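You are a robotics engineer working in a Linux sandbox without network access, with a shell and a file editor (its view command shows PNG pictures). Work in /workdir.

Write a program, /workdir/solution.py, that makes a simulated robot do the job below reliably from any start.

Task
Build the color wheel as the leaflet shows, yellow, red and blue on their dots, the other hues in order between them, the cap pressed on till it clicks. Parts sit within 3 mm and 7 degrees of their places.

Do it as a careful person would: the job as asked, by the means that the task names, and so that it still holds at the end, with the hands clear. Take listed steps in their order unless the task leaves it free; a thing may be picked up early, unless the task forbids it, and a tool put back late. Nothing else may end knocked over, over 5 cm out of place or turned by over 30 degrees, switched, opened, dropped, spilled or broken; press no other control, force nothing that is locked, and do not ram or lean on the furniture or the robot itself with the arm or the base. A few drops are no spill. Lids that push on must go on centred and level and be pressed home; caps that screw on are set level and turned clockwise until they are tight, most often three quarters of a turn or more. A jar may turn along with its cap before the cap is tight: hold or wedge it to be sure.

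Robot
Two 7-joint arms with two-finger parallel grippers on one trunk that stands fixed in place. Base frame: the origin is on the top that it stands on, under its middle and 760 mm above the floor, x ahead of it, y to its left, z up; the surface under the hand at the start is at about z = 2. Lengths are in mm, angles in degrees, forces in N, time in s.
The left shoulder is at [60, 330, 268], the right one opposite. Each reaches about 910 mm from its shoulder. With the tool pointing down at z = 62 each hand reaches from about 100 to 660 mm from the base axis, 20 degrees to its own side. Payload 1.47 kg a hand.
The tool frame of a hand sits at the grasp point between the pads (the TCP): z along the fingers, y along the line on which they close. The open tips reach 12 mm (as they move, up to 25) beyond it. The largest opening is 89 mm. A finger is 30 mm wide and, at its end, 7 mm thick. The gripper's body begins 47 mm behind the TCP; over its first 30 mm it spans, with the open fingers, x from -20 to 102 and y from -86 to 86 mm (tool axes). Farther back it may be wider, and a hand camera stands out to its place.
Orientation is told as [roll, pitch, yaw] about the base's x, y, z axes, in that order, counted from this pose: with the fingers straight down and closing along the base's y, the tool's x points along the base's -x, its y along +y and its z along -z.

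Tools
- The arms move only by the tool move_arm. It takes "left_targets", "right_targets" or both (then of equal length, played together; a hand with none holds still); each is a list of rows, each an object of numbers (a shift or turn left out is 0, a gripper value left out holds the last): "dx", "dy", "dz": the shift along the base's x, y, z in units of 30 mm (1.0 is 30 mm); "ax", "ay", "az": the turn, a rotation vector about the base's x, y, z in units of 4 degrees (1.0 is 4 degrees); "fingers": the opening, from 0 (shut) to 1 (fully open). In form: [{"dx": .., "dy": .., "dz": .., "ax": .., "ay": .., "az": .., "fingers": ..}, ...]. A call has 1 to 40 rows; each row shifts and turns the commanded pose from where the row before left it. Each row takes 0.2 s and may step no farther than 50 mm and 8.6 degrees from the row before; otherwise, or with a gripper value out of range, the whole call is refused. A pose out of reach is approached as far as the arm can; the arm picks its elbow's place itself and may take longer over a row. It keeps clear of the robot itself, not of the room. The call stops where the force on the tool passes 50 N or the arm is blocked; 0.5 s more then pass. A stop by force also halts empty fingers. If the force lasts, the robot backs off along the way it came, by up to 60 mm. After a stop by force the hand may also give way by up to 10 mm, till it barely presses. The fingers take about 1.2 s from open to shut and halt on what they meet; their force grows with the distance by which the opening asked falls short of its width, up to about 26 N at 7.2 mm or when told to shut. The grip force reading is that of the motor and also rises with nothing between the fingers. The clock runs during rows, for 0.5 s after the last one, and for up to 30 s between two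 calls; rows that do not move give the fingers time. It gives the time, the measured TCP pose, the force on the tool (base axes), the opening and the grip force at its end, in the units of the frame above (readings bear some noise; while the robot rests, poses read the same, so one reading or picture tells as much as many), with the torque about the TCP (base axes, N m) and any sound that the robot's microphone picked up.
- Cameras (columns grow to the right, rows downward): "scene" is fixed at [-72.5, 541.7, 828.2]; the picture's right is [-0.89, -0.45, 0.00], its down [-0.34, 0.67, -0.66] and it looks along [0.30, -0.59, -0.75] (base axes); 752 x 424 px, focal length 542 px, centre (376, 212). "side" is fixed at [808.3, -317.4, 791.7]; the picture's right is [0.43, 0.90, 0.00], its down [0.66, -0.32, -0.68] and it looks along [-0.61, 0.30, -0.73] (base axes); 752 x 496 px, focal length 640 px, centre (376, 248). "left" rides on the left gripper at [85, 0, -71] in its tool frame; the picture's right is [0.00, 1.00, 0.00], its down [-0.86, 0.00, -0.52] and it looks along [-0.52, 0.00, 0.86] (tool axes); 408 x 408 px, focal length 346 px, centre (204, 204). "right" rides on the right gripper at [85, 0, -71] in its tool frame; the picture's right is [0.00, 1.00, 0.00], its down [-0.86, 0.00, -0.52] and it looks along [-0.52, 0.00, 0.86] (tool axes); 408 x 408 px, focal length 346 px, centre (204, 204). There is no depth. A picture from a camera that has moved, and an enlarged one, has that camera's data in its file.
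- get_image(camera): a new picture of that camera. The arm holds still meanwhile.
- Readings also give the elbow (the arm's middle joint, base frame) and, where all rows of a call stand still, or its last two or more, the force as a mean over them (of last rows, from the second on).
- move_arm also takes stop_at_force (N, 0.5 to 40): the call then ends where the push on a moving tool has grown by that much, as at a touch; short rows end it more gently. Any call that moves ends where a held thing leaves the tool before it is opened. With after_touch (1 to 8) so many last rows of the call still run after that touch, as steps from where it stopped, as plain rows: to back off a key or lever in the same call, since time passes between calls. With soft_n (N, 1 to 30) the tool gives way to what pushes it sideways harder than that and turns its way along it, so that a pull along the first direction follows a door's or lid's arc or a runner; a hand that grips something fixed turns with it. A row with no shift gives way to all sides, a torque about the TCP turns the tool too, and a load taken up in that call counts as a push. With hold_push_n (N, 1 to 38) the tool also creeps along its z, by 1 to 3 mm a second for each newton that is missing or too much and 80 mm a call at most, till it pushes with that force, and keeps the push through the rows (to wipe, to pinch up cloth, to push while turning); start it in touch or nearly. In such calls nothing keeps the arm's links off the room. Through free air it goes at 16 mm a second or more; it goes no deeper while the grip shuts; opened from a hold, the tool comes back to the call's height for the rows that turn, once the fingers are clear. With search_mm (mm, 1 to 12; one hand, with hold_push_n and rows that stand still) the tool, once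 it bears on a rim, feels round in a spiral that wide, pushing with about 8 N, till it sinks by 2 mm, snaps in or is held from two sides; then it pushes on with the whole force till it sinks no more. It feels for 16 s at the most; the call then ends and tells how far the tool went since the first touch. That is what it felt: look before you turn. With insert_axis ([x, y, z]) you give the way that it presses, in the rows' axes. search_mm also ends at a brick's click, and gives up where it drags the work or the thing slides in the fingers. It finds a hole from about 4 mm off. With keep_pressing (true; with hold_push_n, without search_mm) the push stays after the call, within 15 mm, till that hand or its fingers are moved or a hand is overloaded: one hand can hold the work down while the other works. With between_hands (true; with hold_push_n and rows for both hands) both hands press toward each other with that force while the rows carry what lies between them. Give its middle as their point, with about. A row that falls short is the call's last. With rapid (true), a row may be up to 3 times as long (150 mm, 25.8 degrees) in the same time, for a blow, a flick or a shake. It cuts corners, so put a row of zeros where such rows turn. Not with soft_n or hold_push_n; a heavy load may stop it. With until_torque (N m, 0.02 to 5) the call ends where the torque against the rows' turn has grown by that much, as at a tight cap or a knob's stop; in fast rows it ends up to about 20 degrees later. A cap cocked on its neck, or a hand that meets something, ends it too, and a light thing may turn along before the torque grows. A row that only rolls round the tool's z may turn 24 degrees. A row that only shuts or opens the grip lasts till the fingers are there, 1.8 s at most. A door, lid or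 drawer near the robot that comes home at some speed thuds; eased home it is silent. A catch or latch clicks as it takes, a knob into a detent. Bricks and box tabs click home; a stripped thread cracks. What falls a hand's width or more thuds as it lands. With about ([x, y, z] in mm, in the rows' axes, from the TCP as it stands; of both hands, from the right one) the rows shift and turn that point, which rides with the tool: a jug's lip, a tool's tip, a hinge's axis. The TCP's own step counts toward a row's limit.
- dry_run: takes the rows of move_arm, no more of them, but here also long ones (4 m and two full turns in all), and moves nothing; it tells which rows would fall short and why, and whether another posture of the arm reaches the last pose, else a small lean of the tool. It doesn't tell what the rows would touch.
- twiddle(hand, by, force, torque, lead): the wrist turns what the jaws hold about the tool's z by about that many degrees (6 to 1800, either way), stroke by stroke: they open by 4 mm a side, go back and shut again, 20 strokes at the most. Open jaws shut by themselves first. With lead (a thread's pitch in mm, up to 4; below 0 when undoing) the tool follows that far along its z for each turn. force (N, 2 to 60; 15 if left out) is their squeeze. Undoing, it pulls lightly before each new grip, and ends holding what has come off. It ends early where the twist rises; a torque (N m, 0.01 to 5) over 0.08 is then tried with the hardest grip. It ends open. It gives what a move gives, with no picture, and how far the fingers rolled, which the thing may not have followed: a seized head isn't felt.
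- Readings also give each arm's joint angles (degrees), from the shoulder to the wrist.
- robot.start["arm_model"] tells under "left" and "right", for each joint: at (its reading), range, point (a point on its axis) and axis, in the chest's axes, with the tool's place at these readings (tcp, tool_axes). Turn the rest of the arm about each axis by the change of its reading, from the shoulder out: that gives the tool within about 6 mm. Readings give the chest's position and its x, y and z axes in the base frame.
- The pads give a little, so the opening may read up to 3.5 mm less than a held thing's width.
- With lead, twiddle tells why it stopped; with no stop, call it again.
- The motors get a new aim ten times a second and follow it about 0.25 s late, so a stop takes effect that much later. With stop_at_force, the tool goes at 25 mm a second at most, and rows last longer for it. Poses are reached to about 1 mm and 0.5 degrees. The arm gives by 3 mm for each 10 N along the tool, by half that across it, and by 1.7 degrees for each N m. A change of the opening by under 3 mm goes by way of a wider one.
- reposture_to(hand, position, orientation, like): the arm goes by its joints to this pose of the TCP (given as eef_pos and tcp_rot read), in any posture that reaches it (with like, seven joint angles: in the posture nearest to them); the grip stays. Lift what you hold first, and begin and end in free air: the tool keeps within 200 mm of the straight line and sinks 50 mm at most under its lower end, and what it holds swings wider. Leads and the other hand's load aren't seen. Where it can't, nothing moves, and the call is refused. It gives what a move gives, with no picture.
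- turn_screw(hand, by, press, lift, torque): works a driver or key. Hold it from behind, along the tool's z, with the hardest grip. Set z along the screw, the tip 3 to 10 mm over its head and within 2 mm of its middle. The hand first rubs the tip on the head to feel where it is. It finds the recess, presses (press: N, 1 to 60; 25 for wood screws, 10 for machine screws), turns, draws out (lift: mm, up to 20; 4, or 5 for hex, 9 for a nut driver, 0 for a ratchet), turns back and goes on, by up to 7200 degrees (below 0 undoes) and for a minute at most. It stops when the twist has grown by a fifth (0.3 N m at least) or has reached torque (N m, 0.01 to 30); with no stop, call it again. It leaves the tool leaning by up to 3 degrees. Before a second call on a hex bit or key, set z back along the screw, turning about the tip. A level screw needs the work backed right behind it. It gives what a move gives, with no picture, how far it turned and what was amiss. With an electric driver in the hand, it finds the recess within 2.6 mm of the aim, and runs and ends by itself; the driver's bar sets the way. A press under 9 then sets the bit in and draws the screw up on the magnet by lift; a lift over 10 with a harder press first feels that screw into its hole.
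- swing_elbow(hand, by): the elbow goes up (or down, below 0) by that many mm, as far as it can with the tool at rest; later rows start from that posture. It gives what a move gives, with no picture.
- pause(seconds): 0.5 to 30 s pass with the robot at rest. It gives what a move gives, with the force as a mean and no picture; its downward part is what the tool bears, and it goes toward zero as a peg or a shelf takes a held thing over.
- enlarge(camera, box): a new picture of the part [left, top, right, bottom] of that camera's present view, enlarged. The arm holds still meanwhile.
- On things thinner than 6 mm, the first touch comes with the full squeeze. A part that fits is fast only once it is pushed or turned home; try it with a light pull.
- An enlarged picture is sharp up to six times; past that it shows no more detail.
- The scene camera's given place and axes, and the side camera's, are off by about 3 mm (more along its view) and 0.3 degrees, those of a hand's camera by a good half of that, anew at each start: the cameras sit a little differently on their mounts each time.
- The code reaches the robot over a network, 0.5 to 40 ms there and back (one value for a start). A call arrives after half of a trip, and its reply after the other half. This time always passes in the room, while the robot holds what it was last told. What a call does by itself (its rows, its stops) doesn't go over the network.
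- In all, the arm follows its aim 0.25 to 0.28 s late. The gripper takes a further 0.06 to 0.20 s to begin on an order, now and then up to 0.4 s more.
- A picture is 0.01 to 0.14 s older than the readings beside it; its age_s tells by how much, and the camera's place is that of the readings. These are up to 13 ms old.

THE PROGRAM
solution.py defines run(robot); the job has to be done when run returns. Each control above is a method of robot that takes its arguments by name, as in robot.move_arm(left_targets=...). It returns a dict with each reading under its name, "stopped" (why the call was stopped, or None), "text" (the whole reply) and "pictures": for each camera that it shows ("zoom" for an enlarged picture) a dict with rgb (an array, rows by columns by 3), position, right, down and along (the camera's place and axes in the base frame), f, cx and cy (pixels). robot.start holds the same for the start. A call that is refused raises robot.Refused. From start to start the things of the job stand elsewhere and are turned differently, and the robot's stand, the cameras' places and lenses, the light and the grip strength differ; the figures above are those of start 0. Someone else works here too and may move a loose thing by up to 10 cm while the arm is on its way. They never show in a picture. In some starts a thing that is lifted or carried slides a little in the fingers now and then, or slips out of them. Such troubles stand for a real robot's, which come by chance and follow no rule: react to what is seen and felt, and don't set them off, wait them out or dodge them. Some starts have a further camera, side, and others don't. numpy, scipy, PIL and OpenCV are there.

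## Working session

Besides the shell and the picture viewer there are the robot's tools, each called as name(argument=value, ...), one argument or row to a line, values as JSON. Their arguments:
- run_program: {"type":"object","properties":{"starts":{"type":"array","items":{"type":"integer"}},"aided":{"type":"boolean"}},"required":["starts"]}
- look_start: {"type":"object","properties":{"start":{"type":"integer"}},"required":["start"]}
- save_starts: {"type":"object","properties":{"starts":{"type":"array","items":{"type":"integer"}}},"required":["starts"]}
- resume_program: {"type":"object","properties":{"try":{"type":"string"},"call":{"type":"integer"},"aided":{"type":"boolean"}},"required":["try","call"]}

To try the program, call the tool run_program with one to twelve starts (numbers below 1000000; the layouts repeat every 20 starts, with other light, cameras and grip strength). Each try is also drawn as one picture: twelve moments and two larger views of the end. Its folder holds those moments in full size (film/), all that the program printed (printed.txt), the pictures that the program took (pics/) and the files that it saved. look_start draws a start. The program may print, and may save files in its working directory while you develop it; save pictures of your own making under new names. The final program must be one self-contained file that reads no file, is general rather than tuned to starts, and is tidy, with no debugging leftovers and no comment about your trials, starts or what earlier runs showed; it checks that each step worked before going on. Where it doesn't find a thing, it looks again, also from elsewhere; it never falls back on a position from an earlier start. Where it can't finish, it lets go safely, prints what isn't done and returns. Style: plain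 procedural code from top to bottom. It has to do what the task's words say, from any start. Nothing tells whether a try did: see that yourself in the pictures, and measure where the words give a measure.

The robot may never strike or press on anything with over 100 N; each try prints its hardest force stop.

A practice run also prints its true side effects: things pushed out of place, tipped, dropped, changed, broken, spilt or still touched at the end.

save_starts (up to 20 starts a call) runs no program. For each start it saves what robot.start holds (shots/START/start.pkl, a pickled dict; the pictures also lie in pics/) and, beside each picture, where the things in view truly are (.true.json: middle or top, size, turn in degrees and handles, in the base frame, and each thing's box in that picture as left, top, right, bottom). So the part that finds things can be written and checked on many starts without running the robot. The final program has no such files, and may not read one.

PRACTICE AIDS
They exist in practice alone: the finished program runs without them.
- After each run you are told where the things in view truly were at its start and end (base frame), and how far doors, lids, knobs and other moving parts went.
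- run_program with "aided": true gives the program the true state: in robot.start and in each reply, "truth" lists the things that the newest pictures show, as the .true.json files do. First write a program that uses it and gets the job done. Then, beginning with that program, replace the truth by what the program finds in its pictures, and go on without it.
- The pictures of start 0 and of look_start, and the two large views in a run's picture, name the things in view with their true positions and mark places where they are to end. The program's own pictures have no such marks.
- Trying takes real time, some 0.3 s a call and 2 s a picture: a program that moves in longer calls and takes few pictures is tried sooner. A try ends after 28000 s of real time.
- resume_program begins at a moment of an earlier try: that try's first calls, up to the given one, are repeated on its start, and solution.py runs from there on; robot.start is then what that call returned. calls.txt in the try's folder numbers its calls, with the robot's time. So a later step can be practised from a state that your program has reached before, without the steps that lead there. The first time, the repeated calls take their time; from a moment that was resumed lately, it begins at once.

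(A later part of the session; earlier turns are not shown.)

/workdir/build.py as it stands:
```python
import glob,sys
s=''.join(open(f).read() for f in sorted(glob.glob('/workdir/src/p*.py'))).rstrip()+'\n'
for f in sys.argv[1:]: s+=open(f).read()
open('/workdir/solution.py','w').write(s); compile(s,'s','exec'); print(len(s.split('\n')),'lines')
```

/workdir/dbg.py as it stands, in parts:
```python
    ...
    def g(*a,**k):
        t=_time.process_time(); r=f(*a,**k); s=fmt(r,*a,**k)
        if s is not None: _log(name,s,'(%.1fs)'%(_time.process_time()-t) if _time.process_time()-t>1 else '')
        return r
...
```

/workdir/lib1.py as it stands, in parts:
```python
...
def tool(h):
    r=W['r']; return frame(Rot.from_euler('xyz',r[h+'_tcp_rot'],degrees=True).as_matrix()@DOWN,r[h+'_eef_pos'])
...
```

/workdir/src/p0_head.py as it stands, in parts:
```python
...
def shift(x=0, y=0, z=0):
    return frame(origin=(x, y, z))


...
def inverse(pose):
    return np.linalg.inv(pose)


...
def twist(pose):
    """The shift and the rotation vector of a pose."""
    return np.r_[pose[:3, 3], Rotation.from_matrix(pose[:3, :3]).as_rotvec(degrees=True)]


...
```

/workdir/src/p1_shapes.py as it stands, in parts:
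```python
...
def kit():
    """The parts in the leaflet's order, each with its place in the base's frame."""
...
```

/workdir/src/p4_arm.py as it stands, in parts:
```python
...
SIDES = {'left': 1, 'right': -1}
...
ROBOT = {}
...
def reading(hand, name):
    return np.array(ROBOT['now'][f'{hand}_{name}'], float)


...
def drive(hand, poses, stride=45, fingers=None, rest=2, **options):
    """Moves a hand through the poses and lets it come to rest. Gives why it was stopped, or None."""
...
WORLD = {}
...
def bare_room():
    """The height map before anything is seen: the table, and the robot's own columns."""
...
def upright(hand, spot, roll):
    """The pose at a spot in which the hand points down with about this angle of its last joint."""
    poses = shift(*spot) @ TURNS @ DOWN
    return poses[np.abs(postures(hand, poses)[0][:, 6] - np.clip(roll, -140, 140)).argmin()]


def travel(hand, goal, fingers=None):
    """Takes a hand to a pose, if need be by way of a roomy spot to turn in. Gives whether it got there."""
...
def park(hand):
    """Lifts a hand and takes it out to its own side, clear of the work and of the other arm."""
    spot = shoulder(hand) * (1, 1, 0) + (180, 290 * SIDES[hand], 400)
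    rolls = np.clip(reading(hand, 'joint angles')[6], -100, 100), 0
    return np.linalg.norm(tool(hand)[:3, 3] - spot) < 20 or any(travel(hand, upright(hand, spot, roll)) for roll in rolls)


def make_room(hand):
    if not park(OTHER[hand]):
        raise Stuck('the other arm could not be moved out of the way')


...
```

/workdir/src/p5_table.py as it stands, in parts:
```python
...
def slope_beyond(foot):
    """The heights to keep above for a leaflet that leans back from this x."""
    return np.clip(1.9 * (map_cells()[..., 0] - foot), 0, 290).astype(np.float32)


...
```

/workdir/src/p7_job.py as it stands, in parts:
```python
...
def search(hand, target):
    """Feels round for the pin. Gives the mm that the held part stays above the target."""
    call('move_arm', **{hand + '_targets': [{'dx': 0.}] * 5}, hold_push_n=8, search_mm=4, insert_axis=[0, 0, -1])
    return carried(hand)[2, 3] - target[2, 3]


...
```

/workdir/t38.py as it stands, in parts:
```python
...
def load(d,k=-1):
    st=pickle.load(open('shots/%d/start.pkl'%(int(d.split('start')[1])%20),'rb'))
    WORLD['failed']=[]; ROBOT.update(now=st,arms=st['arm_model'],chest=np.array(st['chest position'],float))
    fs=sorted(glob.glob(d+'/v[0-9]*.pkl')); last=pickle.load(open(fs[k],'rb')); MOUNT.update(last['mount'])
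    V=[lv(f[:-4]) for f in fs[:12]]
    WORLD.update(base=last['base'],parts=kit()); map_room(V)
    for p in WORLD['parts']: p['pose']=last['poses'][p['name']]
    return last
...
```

View /workdir/v/a.png

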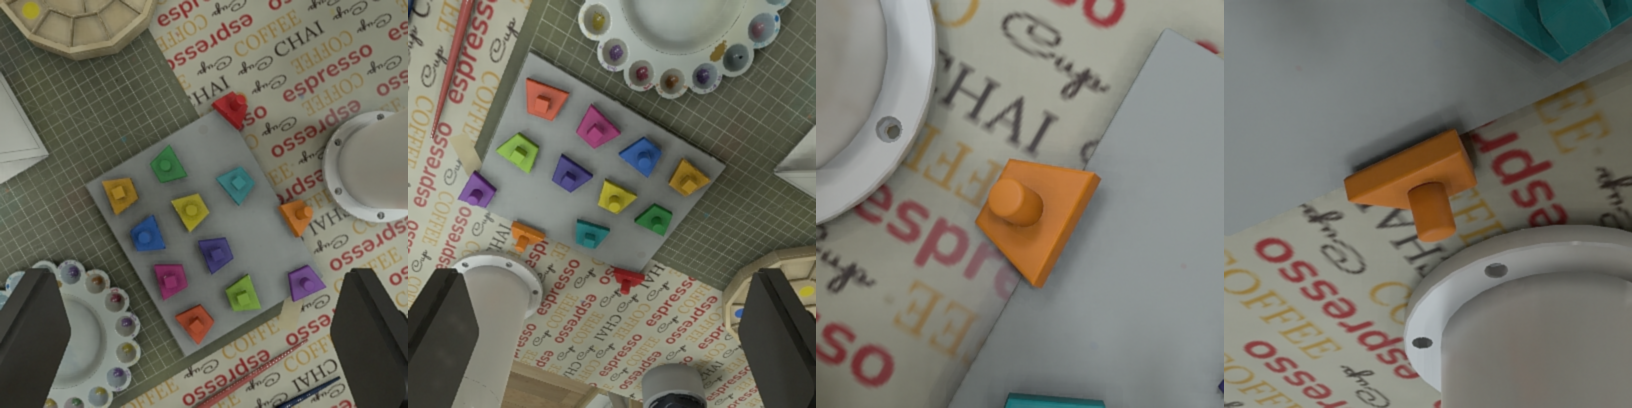

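```bash
cd /workdir; cat > t40.py <<'E'
import re,glob,sys,numpy as np
np.set_printoptions(precision=2,suppress=True)
rows=[]
for f in sum([glob.glob('runs/%s*/log.txt'%r) for r in sys.argv[1:]],[]):
    name=None; last=None
    for l in open(f):
        m=re.search(r'\] plan (.*?) (left|right)',l)
        if m: name=m[1]; hand=m[2]
        m=re.search(r'\] held .* off \[(.*)\]',l)
        if m: last=list(map(float,m[1].split()))
        m=re.search(r'\] lower high (\S+) off \[(.*?)\] F\[(.*?)\]',l)
        if m: rows.append(dict(name=name,hand=hand,high=float(m[1]),off=list(map(float,m[2].split())),pre=last,F=m[3],end=None,f=f[5:-8]))
        m=re.search(r'\] locate (.*?) (\S+) mm \S+ deg \[(.*)\]',l)
        if m and rows and rows[-1]['name']==m[1] and rows[-1]['end'] is None: rows[-1]['end']=list(map(float,m[3].split()))
for kind in ('center','tile'):
    R=[r for r in rows if kind in r['name'] and abs(r['off'][0])<5]
    ok=[r for r in R if r['high']<2.5]; bad=[r for r in R if r['high']>=2.5]
    print(kind,len(ok),len(bad))
    for nm,S in (('ok',ok),('bad',bad)):
        if S:
            A=np.array([r['off']+r['pre'][:2] for r in S]); print(' ',nm,'mean',A.mean(0),'sd',A.std(0),'min',A.min(0),'max',A.max(0))
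    E=np.array([r['end'] for r in ok if r['end']]); print('  end mean',E.mean(0),'sd',E.std(0),'min',E.min(0),'max',E.max(0))
    for r in bad: print('     ',r['f'],r['name'][:9],r['hand'],r['high'],r['off'],r['pre'],r['F'])
E
python t40.py 020 022
```

```text
center 18 9
  ok mean [0.11 0.09 0.04 0.02 0.06] sd [0.41 0.48 0.22 0.32 0.44] min [-0.6 -1.2 -0.3 -0.6 -0.7] max [1.1 0.8 0.5 0.5 0.9]
  bad mean [ 0.7   0.03 -0.06  0.01 -0.13] sd [0.38 0.35 0.13 0.24 0.45] min [-0.  -0.5 -0.2 -0.3 -0.8] max [1.4 0.7 0.1 0.4 0.5]
  end mean [-0.01  0.24 -0.27  0.14 -0.04] sd [0.38 0.32 0.42 0.5  0.64] min [-0.6 -0.4 -1.4 -1.  -1.1] max [0.8 0.7 0.4 1.  1. ]
      022_start4 blue cent right 3.0 [0.4, -0.4, -0.2] [-0.1, -0.8, 9.2, -0.1, -0.1, -0.1]  0.  -0.1  0.3
      022_start4 blue cent right 3.0 [0.8, -0.5, -0.2] [-0.1, -0.5, 9.6, -0.1, -0.4, -0.2]  0.2 -0.4 -0.3
      022_start4 blue cent right 3.2 [0.9, 0.0, -0.0] [0.4, -0.1, 8.5, 0.1, -0.5, 0.0] -0.6  0.6  0. 
      022_start5 blue cent left 3.3 [0.9, 0.1, 0.1] [-0.0, -0.3, 7.6, -0.2, 0.3, 0.0] -0.7  0.2  0.1
      022_start7 red cente left 3.8 [0.9, 0.7, -0.0] [-0.3, 0.5, 8.6, 0.3, 0.1, -0.1] -0.3 -0.4  1.1
      022_start1 yellow ce left 2.9 [0.6, 0.2, 0.1] [0.4, 0.3, 9.8, 0.5, -0.3, 0.1] -0.1  1.7 -0.4
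      022_start2 blue cent left 2.5 [0.4, -0.1, -0.2] [-0.3, 0.0, 8.4, 0.1, -0.0, -0.2] -0.1  0.1 -0.7
      022_start2 red cente right 4.4 [1.4, -0.1, -0.2] [-0.0, -0.7, 9.3, -0.2, 0.1, -0.2]  0.8  0.1 -0.2
      022_start2 yellow ce right 2.5 [-0.0, 0.4, 0.1] [0.1, 0.4, 8.6, 0.1, -0.1, 0.1]  0.2  0.3 -1.3
tile 65 49
  ok mean [-0.17  0.   -0.03 -0.08  0.01] sd [0.34 0.38 0.25 0.39 0.34] min [-0.8 -0.9 -0.6 -0.9 -0.6] max [0.6 1.2 0.6 0.8 0.8]
  bad mean [  0.07   0.31   0.04 -14.7    5.17] sd [ 0.58  0.66  0.22 51.47 43.37] min [  -1.5   -1.6   -0.5 -201.8 -135.6] max [  1.4   2.    0.5  81.5 188.8]
  end mean [-0.16 -0.01  0.07  0.    0.  ] sd [0.38 0.34 0.29 0.7  0.7 ] min [-1.  -0.6 -0.7 -1.1 -1.2] max [1.1 0.8 0.7 1.2 1.2]
      022_start4 amber til right 3.1 [-0.1, -0.1, 0.3] [0.1, -0.7, 9.1, -0.1, -0.1, 0.3] 0.2 0.1 0.2
      022_start4 amber til right 3.8 [0.1, 0.7, 0.4] [0.4, -0.4, 8.3, -0.2, 0.2, 0.4] -1.   0.1  0.5
      022_start4 amber til right 3.8 [0.3, 0.6, 0.5] [0.5, -0.1, 8.3, 0.2, -0.4, 0.5] -0.2  0.4  0. 
      022_start4 amber til right 3.3 [0.4, 0.1, 0.5] [0.2, 0.2, 9.4, -0.0, 0.0, 0.5] -1.2 -0.1  0.3
      022_start4 amber til right 10.5 [0.0, 0.8, -0.0] [-201.8, 188.8, 0.5, 0.2, -0.1, 31.4] 0.3 0.1 0.1
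      022_start4 amber til right 2.9 [-0.3, 0.6, 0.2] [-0.1, 0.4, 10.0, 0.3, 0.0, 0.2] 0.4 0.4 1. 
      022_start5 green til right 2.8 [0.6, 1.0, 0.2] [0.7, 0.6, 8.8, -0.0, 0.0, 0.2] -0.8 -0.3  0.8
      022_start5 orange ti left 4.2 [0.2, 0.3, 0.2] [0.4, -0.1, 10.3, 0.0, -0.2, 0.1] 0.4 0.2 0.7
      022_start5 lime tile left 5.1 [0.6, 0.1, -0.5] [0.2, -0.2, 8.5, 0.1, 0.1, -0.6]  0.9 -0.3  1.1
      022_start5 lime tile left 4.8 [0.6, -0.1, -0.3] [-0.0, -0.1, 8.6, -0.1, 0.1, -0.4] -0.1 -0.3 -0.3
      022_start5 lime tile left 4.6 [0.5, 0.1, -0.1] [-0.4, 0.2, 8.5, -0.1, -0.1, -0.1] -0.3  1.   1. 
      022_start5 lime tile left 4.3 [0.3, 0.5, -0.0] [0.1, 0.8, 8.1, -0.5, 0.2, -0.0] 0.3 0.6 0.5
      022_start5 lime tile left 3.6 [-0.1, 1.4, 0.0] [81.5, -9.6, -8.9, -0.6, 0.8, 13.8] -0.1  0.6  0.5
      022_start5 lime tile left 4.3 [0.5, -0.3, -0.1] [0.7, -0.0, 7.9, -0.2, 0.0, -0.1] -0.3  0.7  1. 
      022_start5 lime tile left 3.2 [0.1, -0.2, -0.1] [0.5, -0.1, 7.7, -0.1, -0.2, -0.1] 0.4 0.1 0.5
      022_start5 lime tile left 4.1 [0.5, 0.9, 0.3] [0.1, -0.1, 8.0, -0.1, 0.3, 0.3] 0.1 0.2 0.1
      022_start5 teal tile left 4.4 [1.4, 0.6, -0.1] [0.8, -0.5, 7.0, -0.1, -0.4, -0.1]  0.4 -0.8 -0.6
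      022_start5 teal tile left 3.4 [0.5, -0.4, -0.2] [1.0, -0.2, 8.2, -0.2, 0.2, -0.2] -1.1 -1.1  0.9
      022_start5 teal tile left 3.0 [0.2, -0.2, 0.1] [0.4, -0.2, 8.0, -0.2, 0.2, -0.1] -1.7  0.2  3. 
      022_start5 magenta t left 4.3 [-1.5, 0.5, -0.2] [-0.3, 0.6, 8.5, 0.0, 0.1, -0.2] 0.4 0.3 0.1
      022_start5 vermilion left 3.8 [0.5, -0.1, 0.4] [-0.6, 0.1, 10.9, 0.2, 0.2, 0.5]  1.1 -0.4  1.1
      022_start5 vermilion left 3.3 [0.2, -0.6, 0.2] [0.3, 0.1, 9.5, 0.1, 0.1, 0.2] -0.4 -0.3 -0.8
      022_start5 vermilion left 3.6 [-0.5, -0.3, -0.4] [-0.1, 0.3, 11.1, 0.3, -0.3, -0.4]  0.3 -0.3  0.8
      022_start5 vermilion left 4.7 [-0.5, 0.3, -0.3] [-0.4, 0.6, 9.9, -0.1, -0.1, -0.3] -0.7  1.2  0.1
      022_start5 vermilion left 2.7 [-1.2, 0.8, -0.0] [-133.0, 133.0, -8.7, 0.2, -0.7, -26.1] -0.3 -0.9 -0.4
      022_start5 vermilion left 4.5 [-0.4, 0.9, -0.2] [-0.4, 0.5, 11.1, 0.2, -0.1, -0.3] -0.1 -0.3 -0.1
      022_start5 vermilion left 3.3 [-0.5, -0.1, 0.0] [-0.6, -0.2, 9.2, -0.2, 0.3, 0.1] -1.   0.2  0. 
      022_start5 vermilion left 3.6 [0.3, 0.6, -0.2] [-0.8, 0.1, 10.5, -0.1, 0.1, -0.2] 0.6 0.4 0.8
      022_start5 vermilion left 4.4 [-0.2, 0.8, -0.2] [0.0, 0.3, 10.7, 0.1, 0.1, -0.2] -0.4  1.5 -0.3
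      022_start5 vermilion left 3.0 [0.1, -1.6, -0.0] [-133.2, 133.4, -8.8, 0.1, -1.4, 8.7] -0.1  0.3  0.6
      022_start7 red tile left 3.9 [-0.0, 1.0, 0.2] [0.5, 0.3, 9.3, -0.2, 0.1, 0.2] 0.1 0.4 0.6
      022_start1 yellow ti left 3.0 [0.3, 0.5, 0.2] [-0.2, 0.4, 10.5, 0.1, -0.4, 0.2] -1.1 -0.2  0. 
      022_start1 amber til left 3.6 [-0.5, 0.8, 0.0] [-0.8, 0.3, 10.8, -0.0, 0.1, 0.0] 0.1 0.  0.2
      022_start2 green til right 2.8 [0.5, 0.9, 0.1] [1.0, 0.3, 7.2, -0.0, -0.3, 0.1]  0.4 -0.6  0. 
      022_start2 orange ti left 3.8 [-0.0, 1.4, -0.2] [0.0, 0.6, 10.2, -0.1, 0.1, -0.1]  0.5 -0.2  0.2
      022_start2 indigo ti left 2.7 [0.7, 2.0, -0.0] [-0.1, 0.3, 8.7, 0.3, 0.1, -0.0]  0.6 -0.9 -0.7
      022_start2 indigo ti left 4.6 [0.5, 0.4, 0.2] [0.4, 0.2, 8.2, -0.1, 0.1, 0.1] -0.4  0.5  0. 
      022_start2 indigo ti left 5.0 [0.8, 0.2, 0.2] [-0.2, 0.2, 8.6, -0.4, -0.1, 0.2] -0.8  0.1 -0.4
      022_start2 indigo ti left 5.8 [-1.4, 0.1, 0.0] [-0.3, 0.1, 8.2, -0.0, -0.1, -0.0]  0.9 -0.3  1.1
      022_start2 indigo ti left 2.9 [0.4, -1.0, 0.0] [-194.6, -62.2, -6.4, 1.1, 1.0, -59.0] -0.3 -1.1  0.2
      022_start2 indigo ti left 5.5 [0.9, -1.1, 0.1] [0.4, -0.4, 8.7, -0.3, -0.3, 0.1] -0.3  0.3 -0.1
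      022_start2 indigo ti left 4.4 [-0.1, 0.4, 0.1] [-0.1, -0.7, 7.7, 0.1, 0.3, 0.2]  0.6 -0.1  0.3
      022_start2 indigo ti left 4.4 [0.2, 0.2, -0.0] [0.1, 0.3, 8.3, -0.1, -0.4, -0.1] 0.  0.3 0.1
      022_start2 indigo ti left 4.6 [-0.6, 0.6, 0.2] [-0.3, 0.3, 9.2, 0.6, 0.2, 0.2]  0.1  0.5 -0.2
      022_start2 indigo ti left 3.0 [-0.0, 0.1, -0.0] [-140.4, -135.6, -9.8, 0.9, 0.8, -13.8] -0.1  0.2  0.4
      022_start0 blue tile left 3.2 [0.7, 0.1, 0.3] [-0.4, 0.3, 8.6, 0.1, 0.0, 0.4] -0.3  0.7  0.2
      022_start0 lime tile right 3.1 [-0.4, 0.3, -0.0] [-0.4, 0.1, 10.6, -0.1, 0.2, -0.0] -0.5  0.2  0.6
      022_start0 lime tile right 4.3 [-0.3, 1.2, 0.2] [-0.6, 0.4, 10.7, 0.2, 0.3, 0.2] -0.2  0.  -0.5
      022_start0 teal tile right 4.0 [-1.1, -0.7, -0.1] [-0.4, 0.4, 9.0, -0.0, -0.1, -0.1] -0.3 -1.1  0.1
```

```bash
cd /workdir; cp -r src src_bak6; cat > x4.py <<'E'
def run(robot):
    import pickle
    ROBOT.update(link=robot, now=robot.start, arms=robot.start['arm_model'], sounds='', chest=np.array(robot.start['chest position'], float))
    WORLD.update(base=None, parts=kit(), failed=[], room=np.maximum(bare_room(), slope_beyond(350)))
    rng=np.random.default_rng(int(abs(robot.start['left_eef_pos'][0]*10))); out=[]
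    for hand in SIDES: park(hand)
    for hand in SIDES:
        make_room(hand)
        for n in range(10):
            G=upright(hand,(rng.uniform(180,300),rng.uniform(-90,90),130),rng.uniform(-140,140))
            def err(g): return twist(tool(hand)@inverse(g))[3:].tolist()+(tool(hand)[:3,3]-g[:3,3]).tolist()
            for mode in 'ABCD':
                if not travel(hand,shift(z=60)@G,12): break
                rec=[]
                drive(hand,[shift(z=tool(hand)[2,3]-G[2,3])@G],rest=0)
                if mode in 'AB':
                    drive(hand,[G],5,stop_at_force=4); rec.append(err(G))
                    for k in range(2):
                        drive(hand,[G] if mode=='A' else [shift(z=6)@G,G],5 if mode=='A' else 3,stop_at_force=4); rec.append(err(G))
                elif mode=='C':
                    for z in (12,6,0):
                        drive(hand,[shift(z=z)@G],5 if z==12 else 2,stop_at_force=4); rec.append(err(shift(z=z)@G))
                else:
                    for k in range(3):
                        drive(hand,[shift(*(r*np.array([np.cos(2.1*i),np.sin(2.1*i)])),r)@G for i,r in enumerate((3,2.4,1.8,1.3,.9,.6,.3,0))],5,stop_at_force=4); rec.append(err(G))
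                for z in (-4,-9):
                    drive(hand,[shift(z=G[2,3]+z-tool(hand)[2,3])@tool(hand)],1.5,stop_at_force=4); rec.append(err(shift(z=z)@G))
                out.append((hand,mode,G,rec,reading(hand,'joint angles')))
    pickle.dump(out,open('wander.pkl','wb'))
E
python build.py dbg.py x4.py
```

```text
1648 lines
```

run_program(
  starts=[3,7],
  aided=true,
)

```text
start 3: the program ran to its end; ended at 1108 s after 652 calls; force stops 0; side effects: none; picture: runs/023_start3/film.png
truly, at the start (base frame, mm): color wheel base middle [267.0, 60.0, 35.0], turned -90.0 degrees; yellow tile middle [267.0, 315.0, 23.0], turned -90.0 degrees; amber tile middle [325.0, 260.0, 21.0], turned -98.0 degrees; orange tile middle [209.0, 370.0, 23.0], turned 90.0 degrees; vermilion tile middle [337.0, 445.0, 21.0], turned 172.0 degrees; red tile middle [163.0, 223.0, 17.0], turned -131.0 degrees; magenta tile middle [325.0, 370.0, 21.0], turned -105.0 degrees; violet tile middle [209.0, 425.0, 23.0], turned -90.0 degrees; indigo tile middle [267.0, 370.0, 21.0], turned -98.0 degrees; blue tile middle [325.0, 315.0, 23.0], turned 80.0 degrees; teal tile middle [202.0, 295.0, 21.0], turned 79.0 degrees; green tile middle [267.0, 260.0, 23.0], turned 90.0 degrees; lime tile middle [267.0, 456.0, 21.0], turned -138.0 degrees; yellow center piece middle [265.0, -163.0, 23.0], turned -90.0 degrees; red center piece middle [323.0, -163.0, 23.0], turned -90.0 degrees; blue center piece middle [207.0, -163.0, 23.0], turned -90.0 degrees
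truly, at the end (base frame, mm): color wheel base middle [267.0, 60.0, 35.0], turned -90.0 degrees; yellow tile middle [267.0, 315.0, 23.0], turned -90.0 degrees; amber tile middle [325.0, 260.0, 21.0], turned -98.0 degrees; orange tile middle [209.0, 370.0, 23.0], turned 90.0 degrees; vermilion tile middle [337.0, 445.0, 21.0], turned 172.0 degrees; red tile middle [163.0, 223.0, 17.0], turned -131.0 degrees; magenta tile middle [325.0, 370.0, 21.0], turned -105.0 degrees; violet tile middle [209.0, 425.0, 23.0], turned -90.0 degrees; indigo tile middle [267.0, 370.0, 21.0], turned -98.0 degrees; blue tile middle [325.0, 315.0, 23.0], turned 80.0 degrees; teal tile middle [202.0, 295.0, 21.0], turned 79.0 degrees; green tile middle [267.0, 260.0, 23.0], turned 90.0 degrees; lime tile middle [267.0, 456.0, 21.0], turned -138.0 degrees; yellow center piece middle [265.0, -163.0, 23.0], turned -90.0 degrees; red center piece middle [323.0, -163.0, 23.0], turned -90.0 degrees; blue center piece middle [207.0, -163.0, 23.0], turned -90.0 degrees

start 7: the program ran to its end; ended at 1088 s after 652 calls; force stops 0; side effects: none; picture: runs/023_start7/film.png
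truly, at the start (base frame, mm): color wheel base middle [243.0, -23.0, 35.0], turned -80.0 degrees; yellow tile middle [267.0, 265.0, 23.0], turned -90.0 degrees; amber tile middle [325.0, 210.0, 21.0], turned -98.0 degrees; orange tile middle [165.0, 330.0, 18.0], turned -89.0 degrees; vermilion tile middle [325.0, 375.0, 21.0], turned -80.0 degrees; red tile middle [167.0, 190.0, 19.0], turned -71.0 degrees; magenta tile middle [325.0, 320.0, 21.0], turned -105.0 degrees; violet tile middle [200.0, 397.0, 23.0], turned -6.0 degrees; indigo tile middle [267.0, 320.0, 21.0], turned -98.0 degrees; blue tile middle [325.0, 265.0, 23.0], turned 80.0 degrees; teal tile middle [209.0, 265.0, 21.0], turned -80.0 degrees; green tile middle [267.0, 210.0, 23.0], turned 90.0 degrees; lime tile middle [267.0, 375.0, 21.0], turned 80.0 degrees; yellow center piece middle [265.0, -213.0, 23.0], turned -90.0 degrees; red center piece middle [323.0, -213.0, 23.0], turned -90.0 degrees; blue center piece middle [182.0, -207.0, 23.0], turned 108.0 degrees
truly, at the end (base frame, mm): color wheel base middle [243.0, -23.0, 35.0], turned -80.0 degrees; yellow tile middle [267.0, 265.0, 23.0], turned -90.0 degrees; amber tile middle [325.0, 210.0, 21.0], turned -98.0 degrees; vermilion tile middle [325.0, 375.0, 21.0], turned -80.0 degrees; red tile middle [167.0, 190.0, 19.0], turned -71.0 degrees; magenta tile middle [325.0, 320.0, 21.0], turned -105.0 degrees; violet tile middle [200.0, 397.0, 23.0], turned -6.0 degrees; indigo tile middle [267.0, 320.0, 21.0], turned -98.0 degrees; blue tile middle [325.0, 265.0, 23.0], turned 80.0 degrees; teal tile middle [209.0, 265.0, 21.0], turned -80.0 degrees; green tile middle [267.0, 210.0, 23.0], turned 90.0 degrees; lime tile middle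 [267.0, 375.0, 21.0], turned 80.0 degrees; yellow center piece middle [265.0, -213.0, 23.0], turned -90.0 degrees; red center piece middle [323.0, -213.0, 23.0], turned -90.0 degrees; blue center piece middle [182.0, -207.0, 23.0], turned 108.0 degrees; spindle collar middle [272.0, -306.0, 22.0], turned 171.0 degrees
```

```bash
cd /workdir; cat > t41.py <<'E'
import pickle,glob,numpy as np
np.set_printoptions(precision=2,suppress=True,linewidth=200)
D=sum([pickle.load(open(f,'rb')) for f in glob.glob('runs/023*/wander.pkl')],[])
for mode in 'ABCD':
    R=np.array([d[3] for d in D if d[1]==mode]); E=[]
    for d in D:
        if d[1]==mode:
            rad=d[2][:2,3]-(60,330 if d[0]=='left' else -330); rad/=np.linalg.norm(rad); tan=np.array([-rad[1],rad[0]])
            r=np.array(d[3]); E.append(np.c_[r[:,3:5]@rad,r[:,3:5]@tan,r[:,5]])
    E=np.array(E); print(mode,len(R))
    for k,n in enumerate(('rad','tan','z')): print('  ',n,'mean',E[:,:,k].mean(0),'sd',E[:,:,k].std(0))
    print('   rms xy',np.sqrt((E[:,:,:2]**2).sum(2).mean(0)),'rot',np.sqrt((R[:,:,:3]**2).sum(2).mean(0)))
    print('   step',np.sqrt((np.diff(E[:,:,:2],axis=1)**2).sum(2).mean(0)))
    for e in E[:5]: print('      ',e[:,0].round(1),e[:,1].round(1),e[:,2].round(1))
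E
python t41.py
```

```text
A 40
   rad mean [-0.2   0.09  0.08  0.01  0.03] sd [0.59 0.33 0.36 0.37 0.49]
   tan mean [ 0.08  0.01 -0.1  -0.01 -0.02] sd [0.65 0.37 0.38 0.52 0.53]
   z mean [-0.06 -0.03  0.08  0.15 -0.07] sd [0.45 0.41 0.48 0.48 0.49]
   rms xy [0.9  0.5  0.54 0.64 0.72] rot [0.31 0.34 0.29 0.3  0.3 ]
   step [1.15 0.77 0.65 0.61]
       [-0.1 -0.1 -0.4 -0.2  0.3] [ 1.  -0.5 -0.6  0.   0.1] [-0.4  0.8 -0.7 -0.4  0.4]
       [-1.4  0.4  0.5 -0.2 -0.1] [0.4 0.2 0.1 0.1 0.1] [ 0.   0.7 -0.2 -0.1 -0.1]
       [-0.5 -0.3  0.8  1.1  0.7] [-0.9  0.1  0.2  0.1  1. ] [ 0.4  0.3 -0.7  0.5 -0.4]
       [-0.1 -0.2  0.4  0.3  0.5] [ 0.6  0.1 -0.3  0.  -0.1] [ 0.3  0.1  0.  -0.2 -0.5]
       [-0.   0.  -0.1  0.2 -0.4] [-0.6 -0.6  0.4  1.3  1.2] [-0.1 -0.1  0.   0.9 -0.4]
B 40
   rad mean [ 0.06  0.05 -0.1  -0.24 -0.11] sd [0.56 0.52 0.54 0.41 0.42]
   tan mean [0.02 0.01 0.11 0.05 0.06] sd [0.52 0.46 0.44 0.4  0.48]
   z mean [ 0.08 -0.01  0.08 -0.13  0.22] sd [0.39 0.54 0.53 0.47 0.47]
   rms xy [0.77 0.7  0.71 0.62 0.65] rot [0.34 0.26 0.27 0.27 0.27]
   step [1.25 1.18 0.6  0.54]
       [ 0.2 -0.7 -0.5 -0.3  0. ] [ 0.5 -0.5  1.1  0.2 -0.3] [-0.1 -0.2  1.  -0.4  0.3]
       [-0.5  0.7 -0.9 -0.9 -0.6] [-0.1  0.6 -0.2 -0.2 -0.4] [ 0.7 -1.2  0.1 -0.2  0.9]
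       [ 1.6 -0.3 -0.9 -0.6 -1.3] [-1.2  0.1  0.1  0.4  0.2] [ 0.5 -0.8  1.7 -0.8 -0.7]
       [-0.3  0.2 -1.1 -0.7 -0.9] [-0.3  0.7 -0.5 -0.3 -0.4] [ 0.   0.2  0.9 -1.  -0.1]
       [ 0.8 -0.1 -0.  -0.1 -0.1] [ 0.3  0.6 -0.6 -0.3 -0.7] [ 0.1 -0.2  0.2  0.4 -0.2]
C 40
   rad mean [-0.31  0.11 -0.04 -0.01  0.01] sd [0.54 0.47 0.35 0.55 0.51]
   tan mean [ 0.17 -0.14 -0.04 -0.05 -0.09] sd [0.51 0.47 0.46 0.47 0.49]
   z mean [-0.14  0.27  0.01  0.02  0.03] sd [0.43 0.36 0.42 0.37 0.54]
   rms xy [0.82 0.68 0.58 0.73 0.71] rot [0.29 0.3  0.26 0.25 0.25]
   step [1.33 0.95 0.63 0.7 ]
       [-0.5  0.9 -0.4 -1.1 -1. ] [ 0.7 -0.6 -0.6 -0.5 -0.5] [ 0.   0.5 -0.4  0.3  0.3]
       [0.  0.1 0.6 0.7 0.3] [ 0.1  0.1 -0.1  0.6 -0.3] [-0.4  0.2  0.7 -0.8  0.1]
       [-1.1  0.3  0.4  0.9 -0.1] [ 0.4  0.1  0.4 -0.8 -0.7] [-0.8  0.8  0.4 -0.6  0.9]
       [-1.1  0.6  0.1 -0.8  0.8] [ 0.2  0.  -0.  -1.1 -0.6] [ 0.7  0.   0.2  0.2 -0.3]
       [-1.   0.7  0.3  0.3  0.6] [ 0.2 -0.1  0.1  0.1  0.1] [-0.9  0.3  0.6  0.4 -0.8]
D 40
   rad mean [-0.17  0.03 -0.02  0.04  0.08] sd [0.63 0.54 0.49 0.52 0.46]
   tan mean [-0.18 -0.    0.09  0.06  0.09] sd [0.62 0.47 0.52 0.47 0.47]
   z mean [ 0.14  0.    0.11 -0.11 -0.07] sd [0.68 0.68 0.58 0.62 0.59]
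   rms xy [0.92 0.71 0.72 0.7  0.67] rot [0.3  0.32 0.29 0.3  0.3 ]
   step [1.35 1.23 0.56 0.5 ]
       [-0.8  0.7 -0.1  0.3 -0.2] [ 0.9 -0.4  0.2  0.4  0.3] [ 0.5  0.   0.   0.5 -0.6]
       [-0.7 -0.  -0.8 -0.3 -0.3] [-0.7  0.8 -0.4  0.7  0.2] [ 1.  -0.6  1.2 -0.6  0.1]
       [-0.8  0.1  0.4  0.6  0.1] [-0.3  0.6 -0.9 -1.2 -1. ] [ 0.1 -1.2  0.3  1.2 -1.3]
       [-0.8  0.4 -0.1  0.4  0.3] [-0.7  0.2  0.9  0.1  0. ] [ 1.1 -1.   0.6  0.5 -0.7]
       [-0.3  1.1 -0.5 -1.5 -0.7] [ 0.5  0.3  0.1  0.  -0.1] [-0.5  0.2 -0.4 -0.2  0.3]
```

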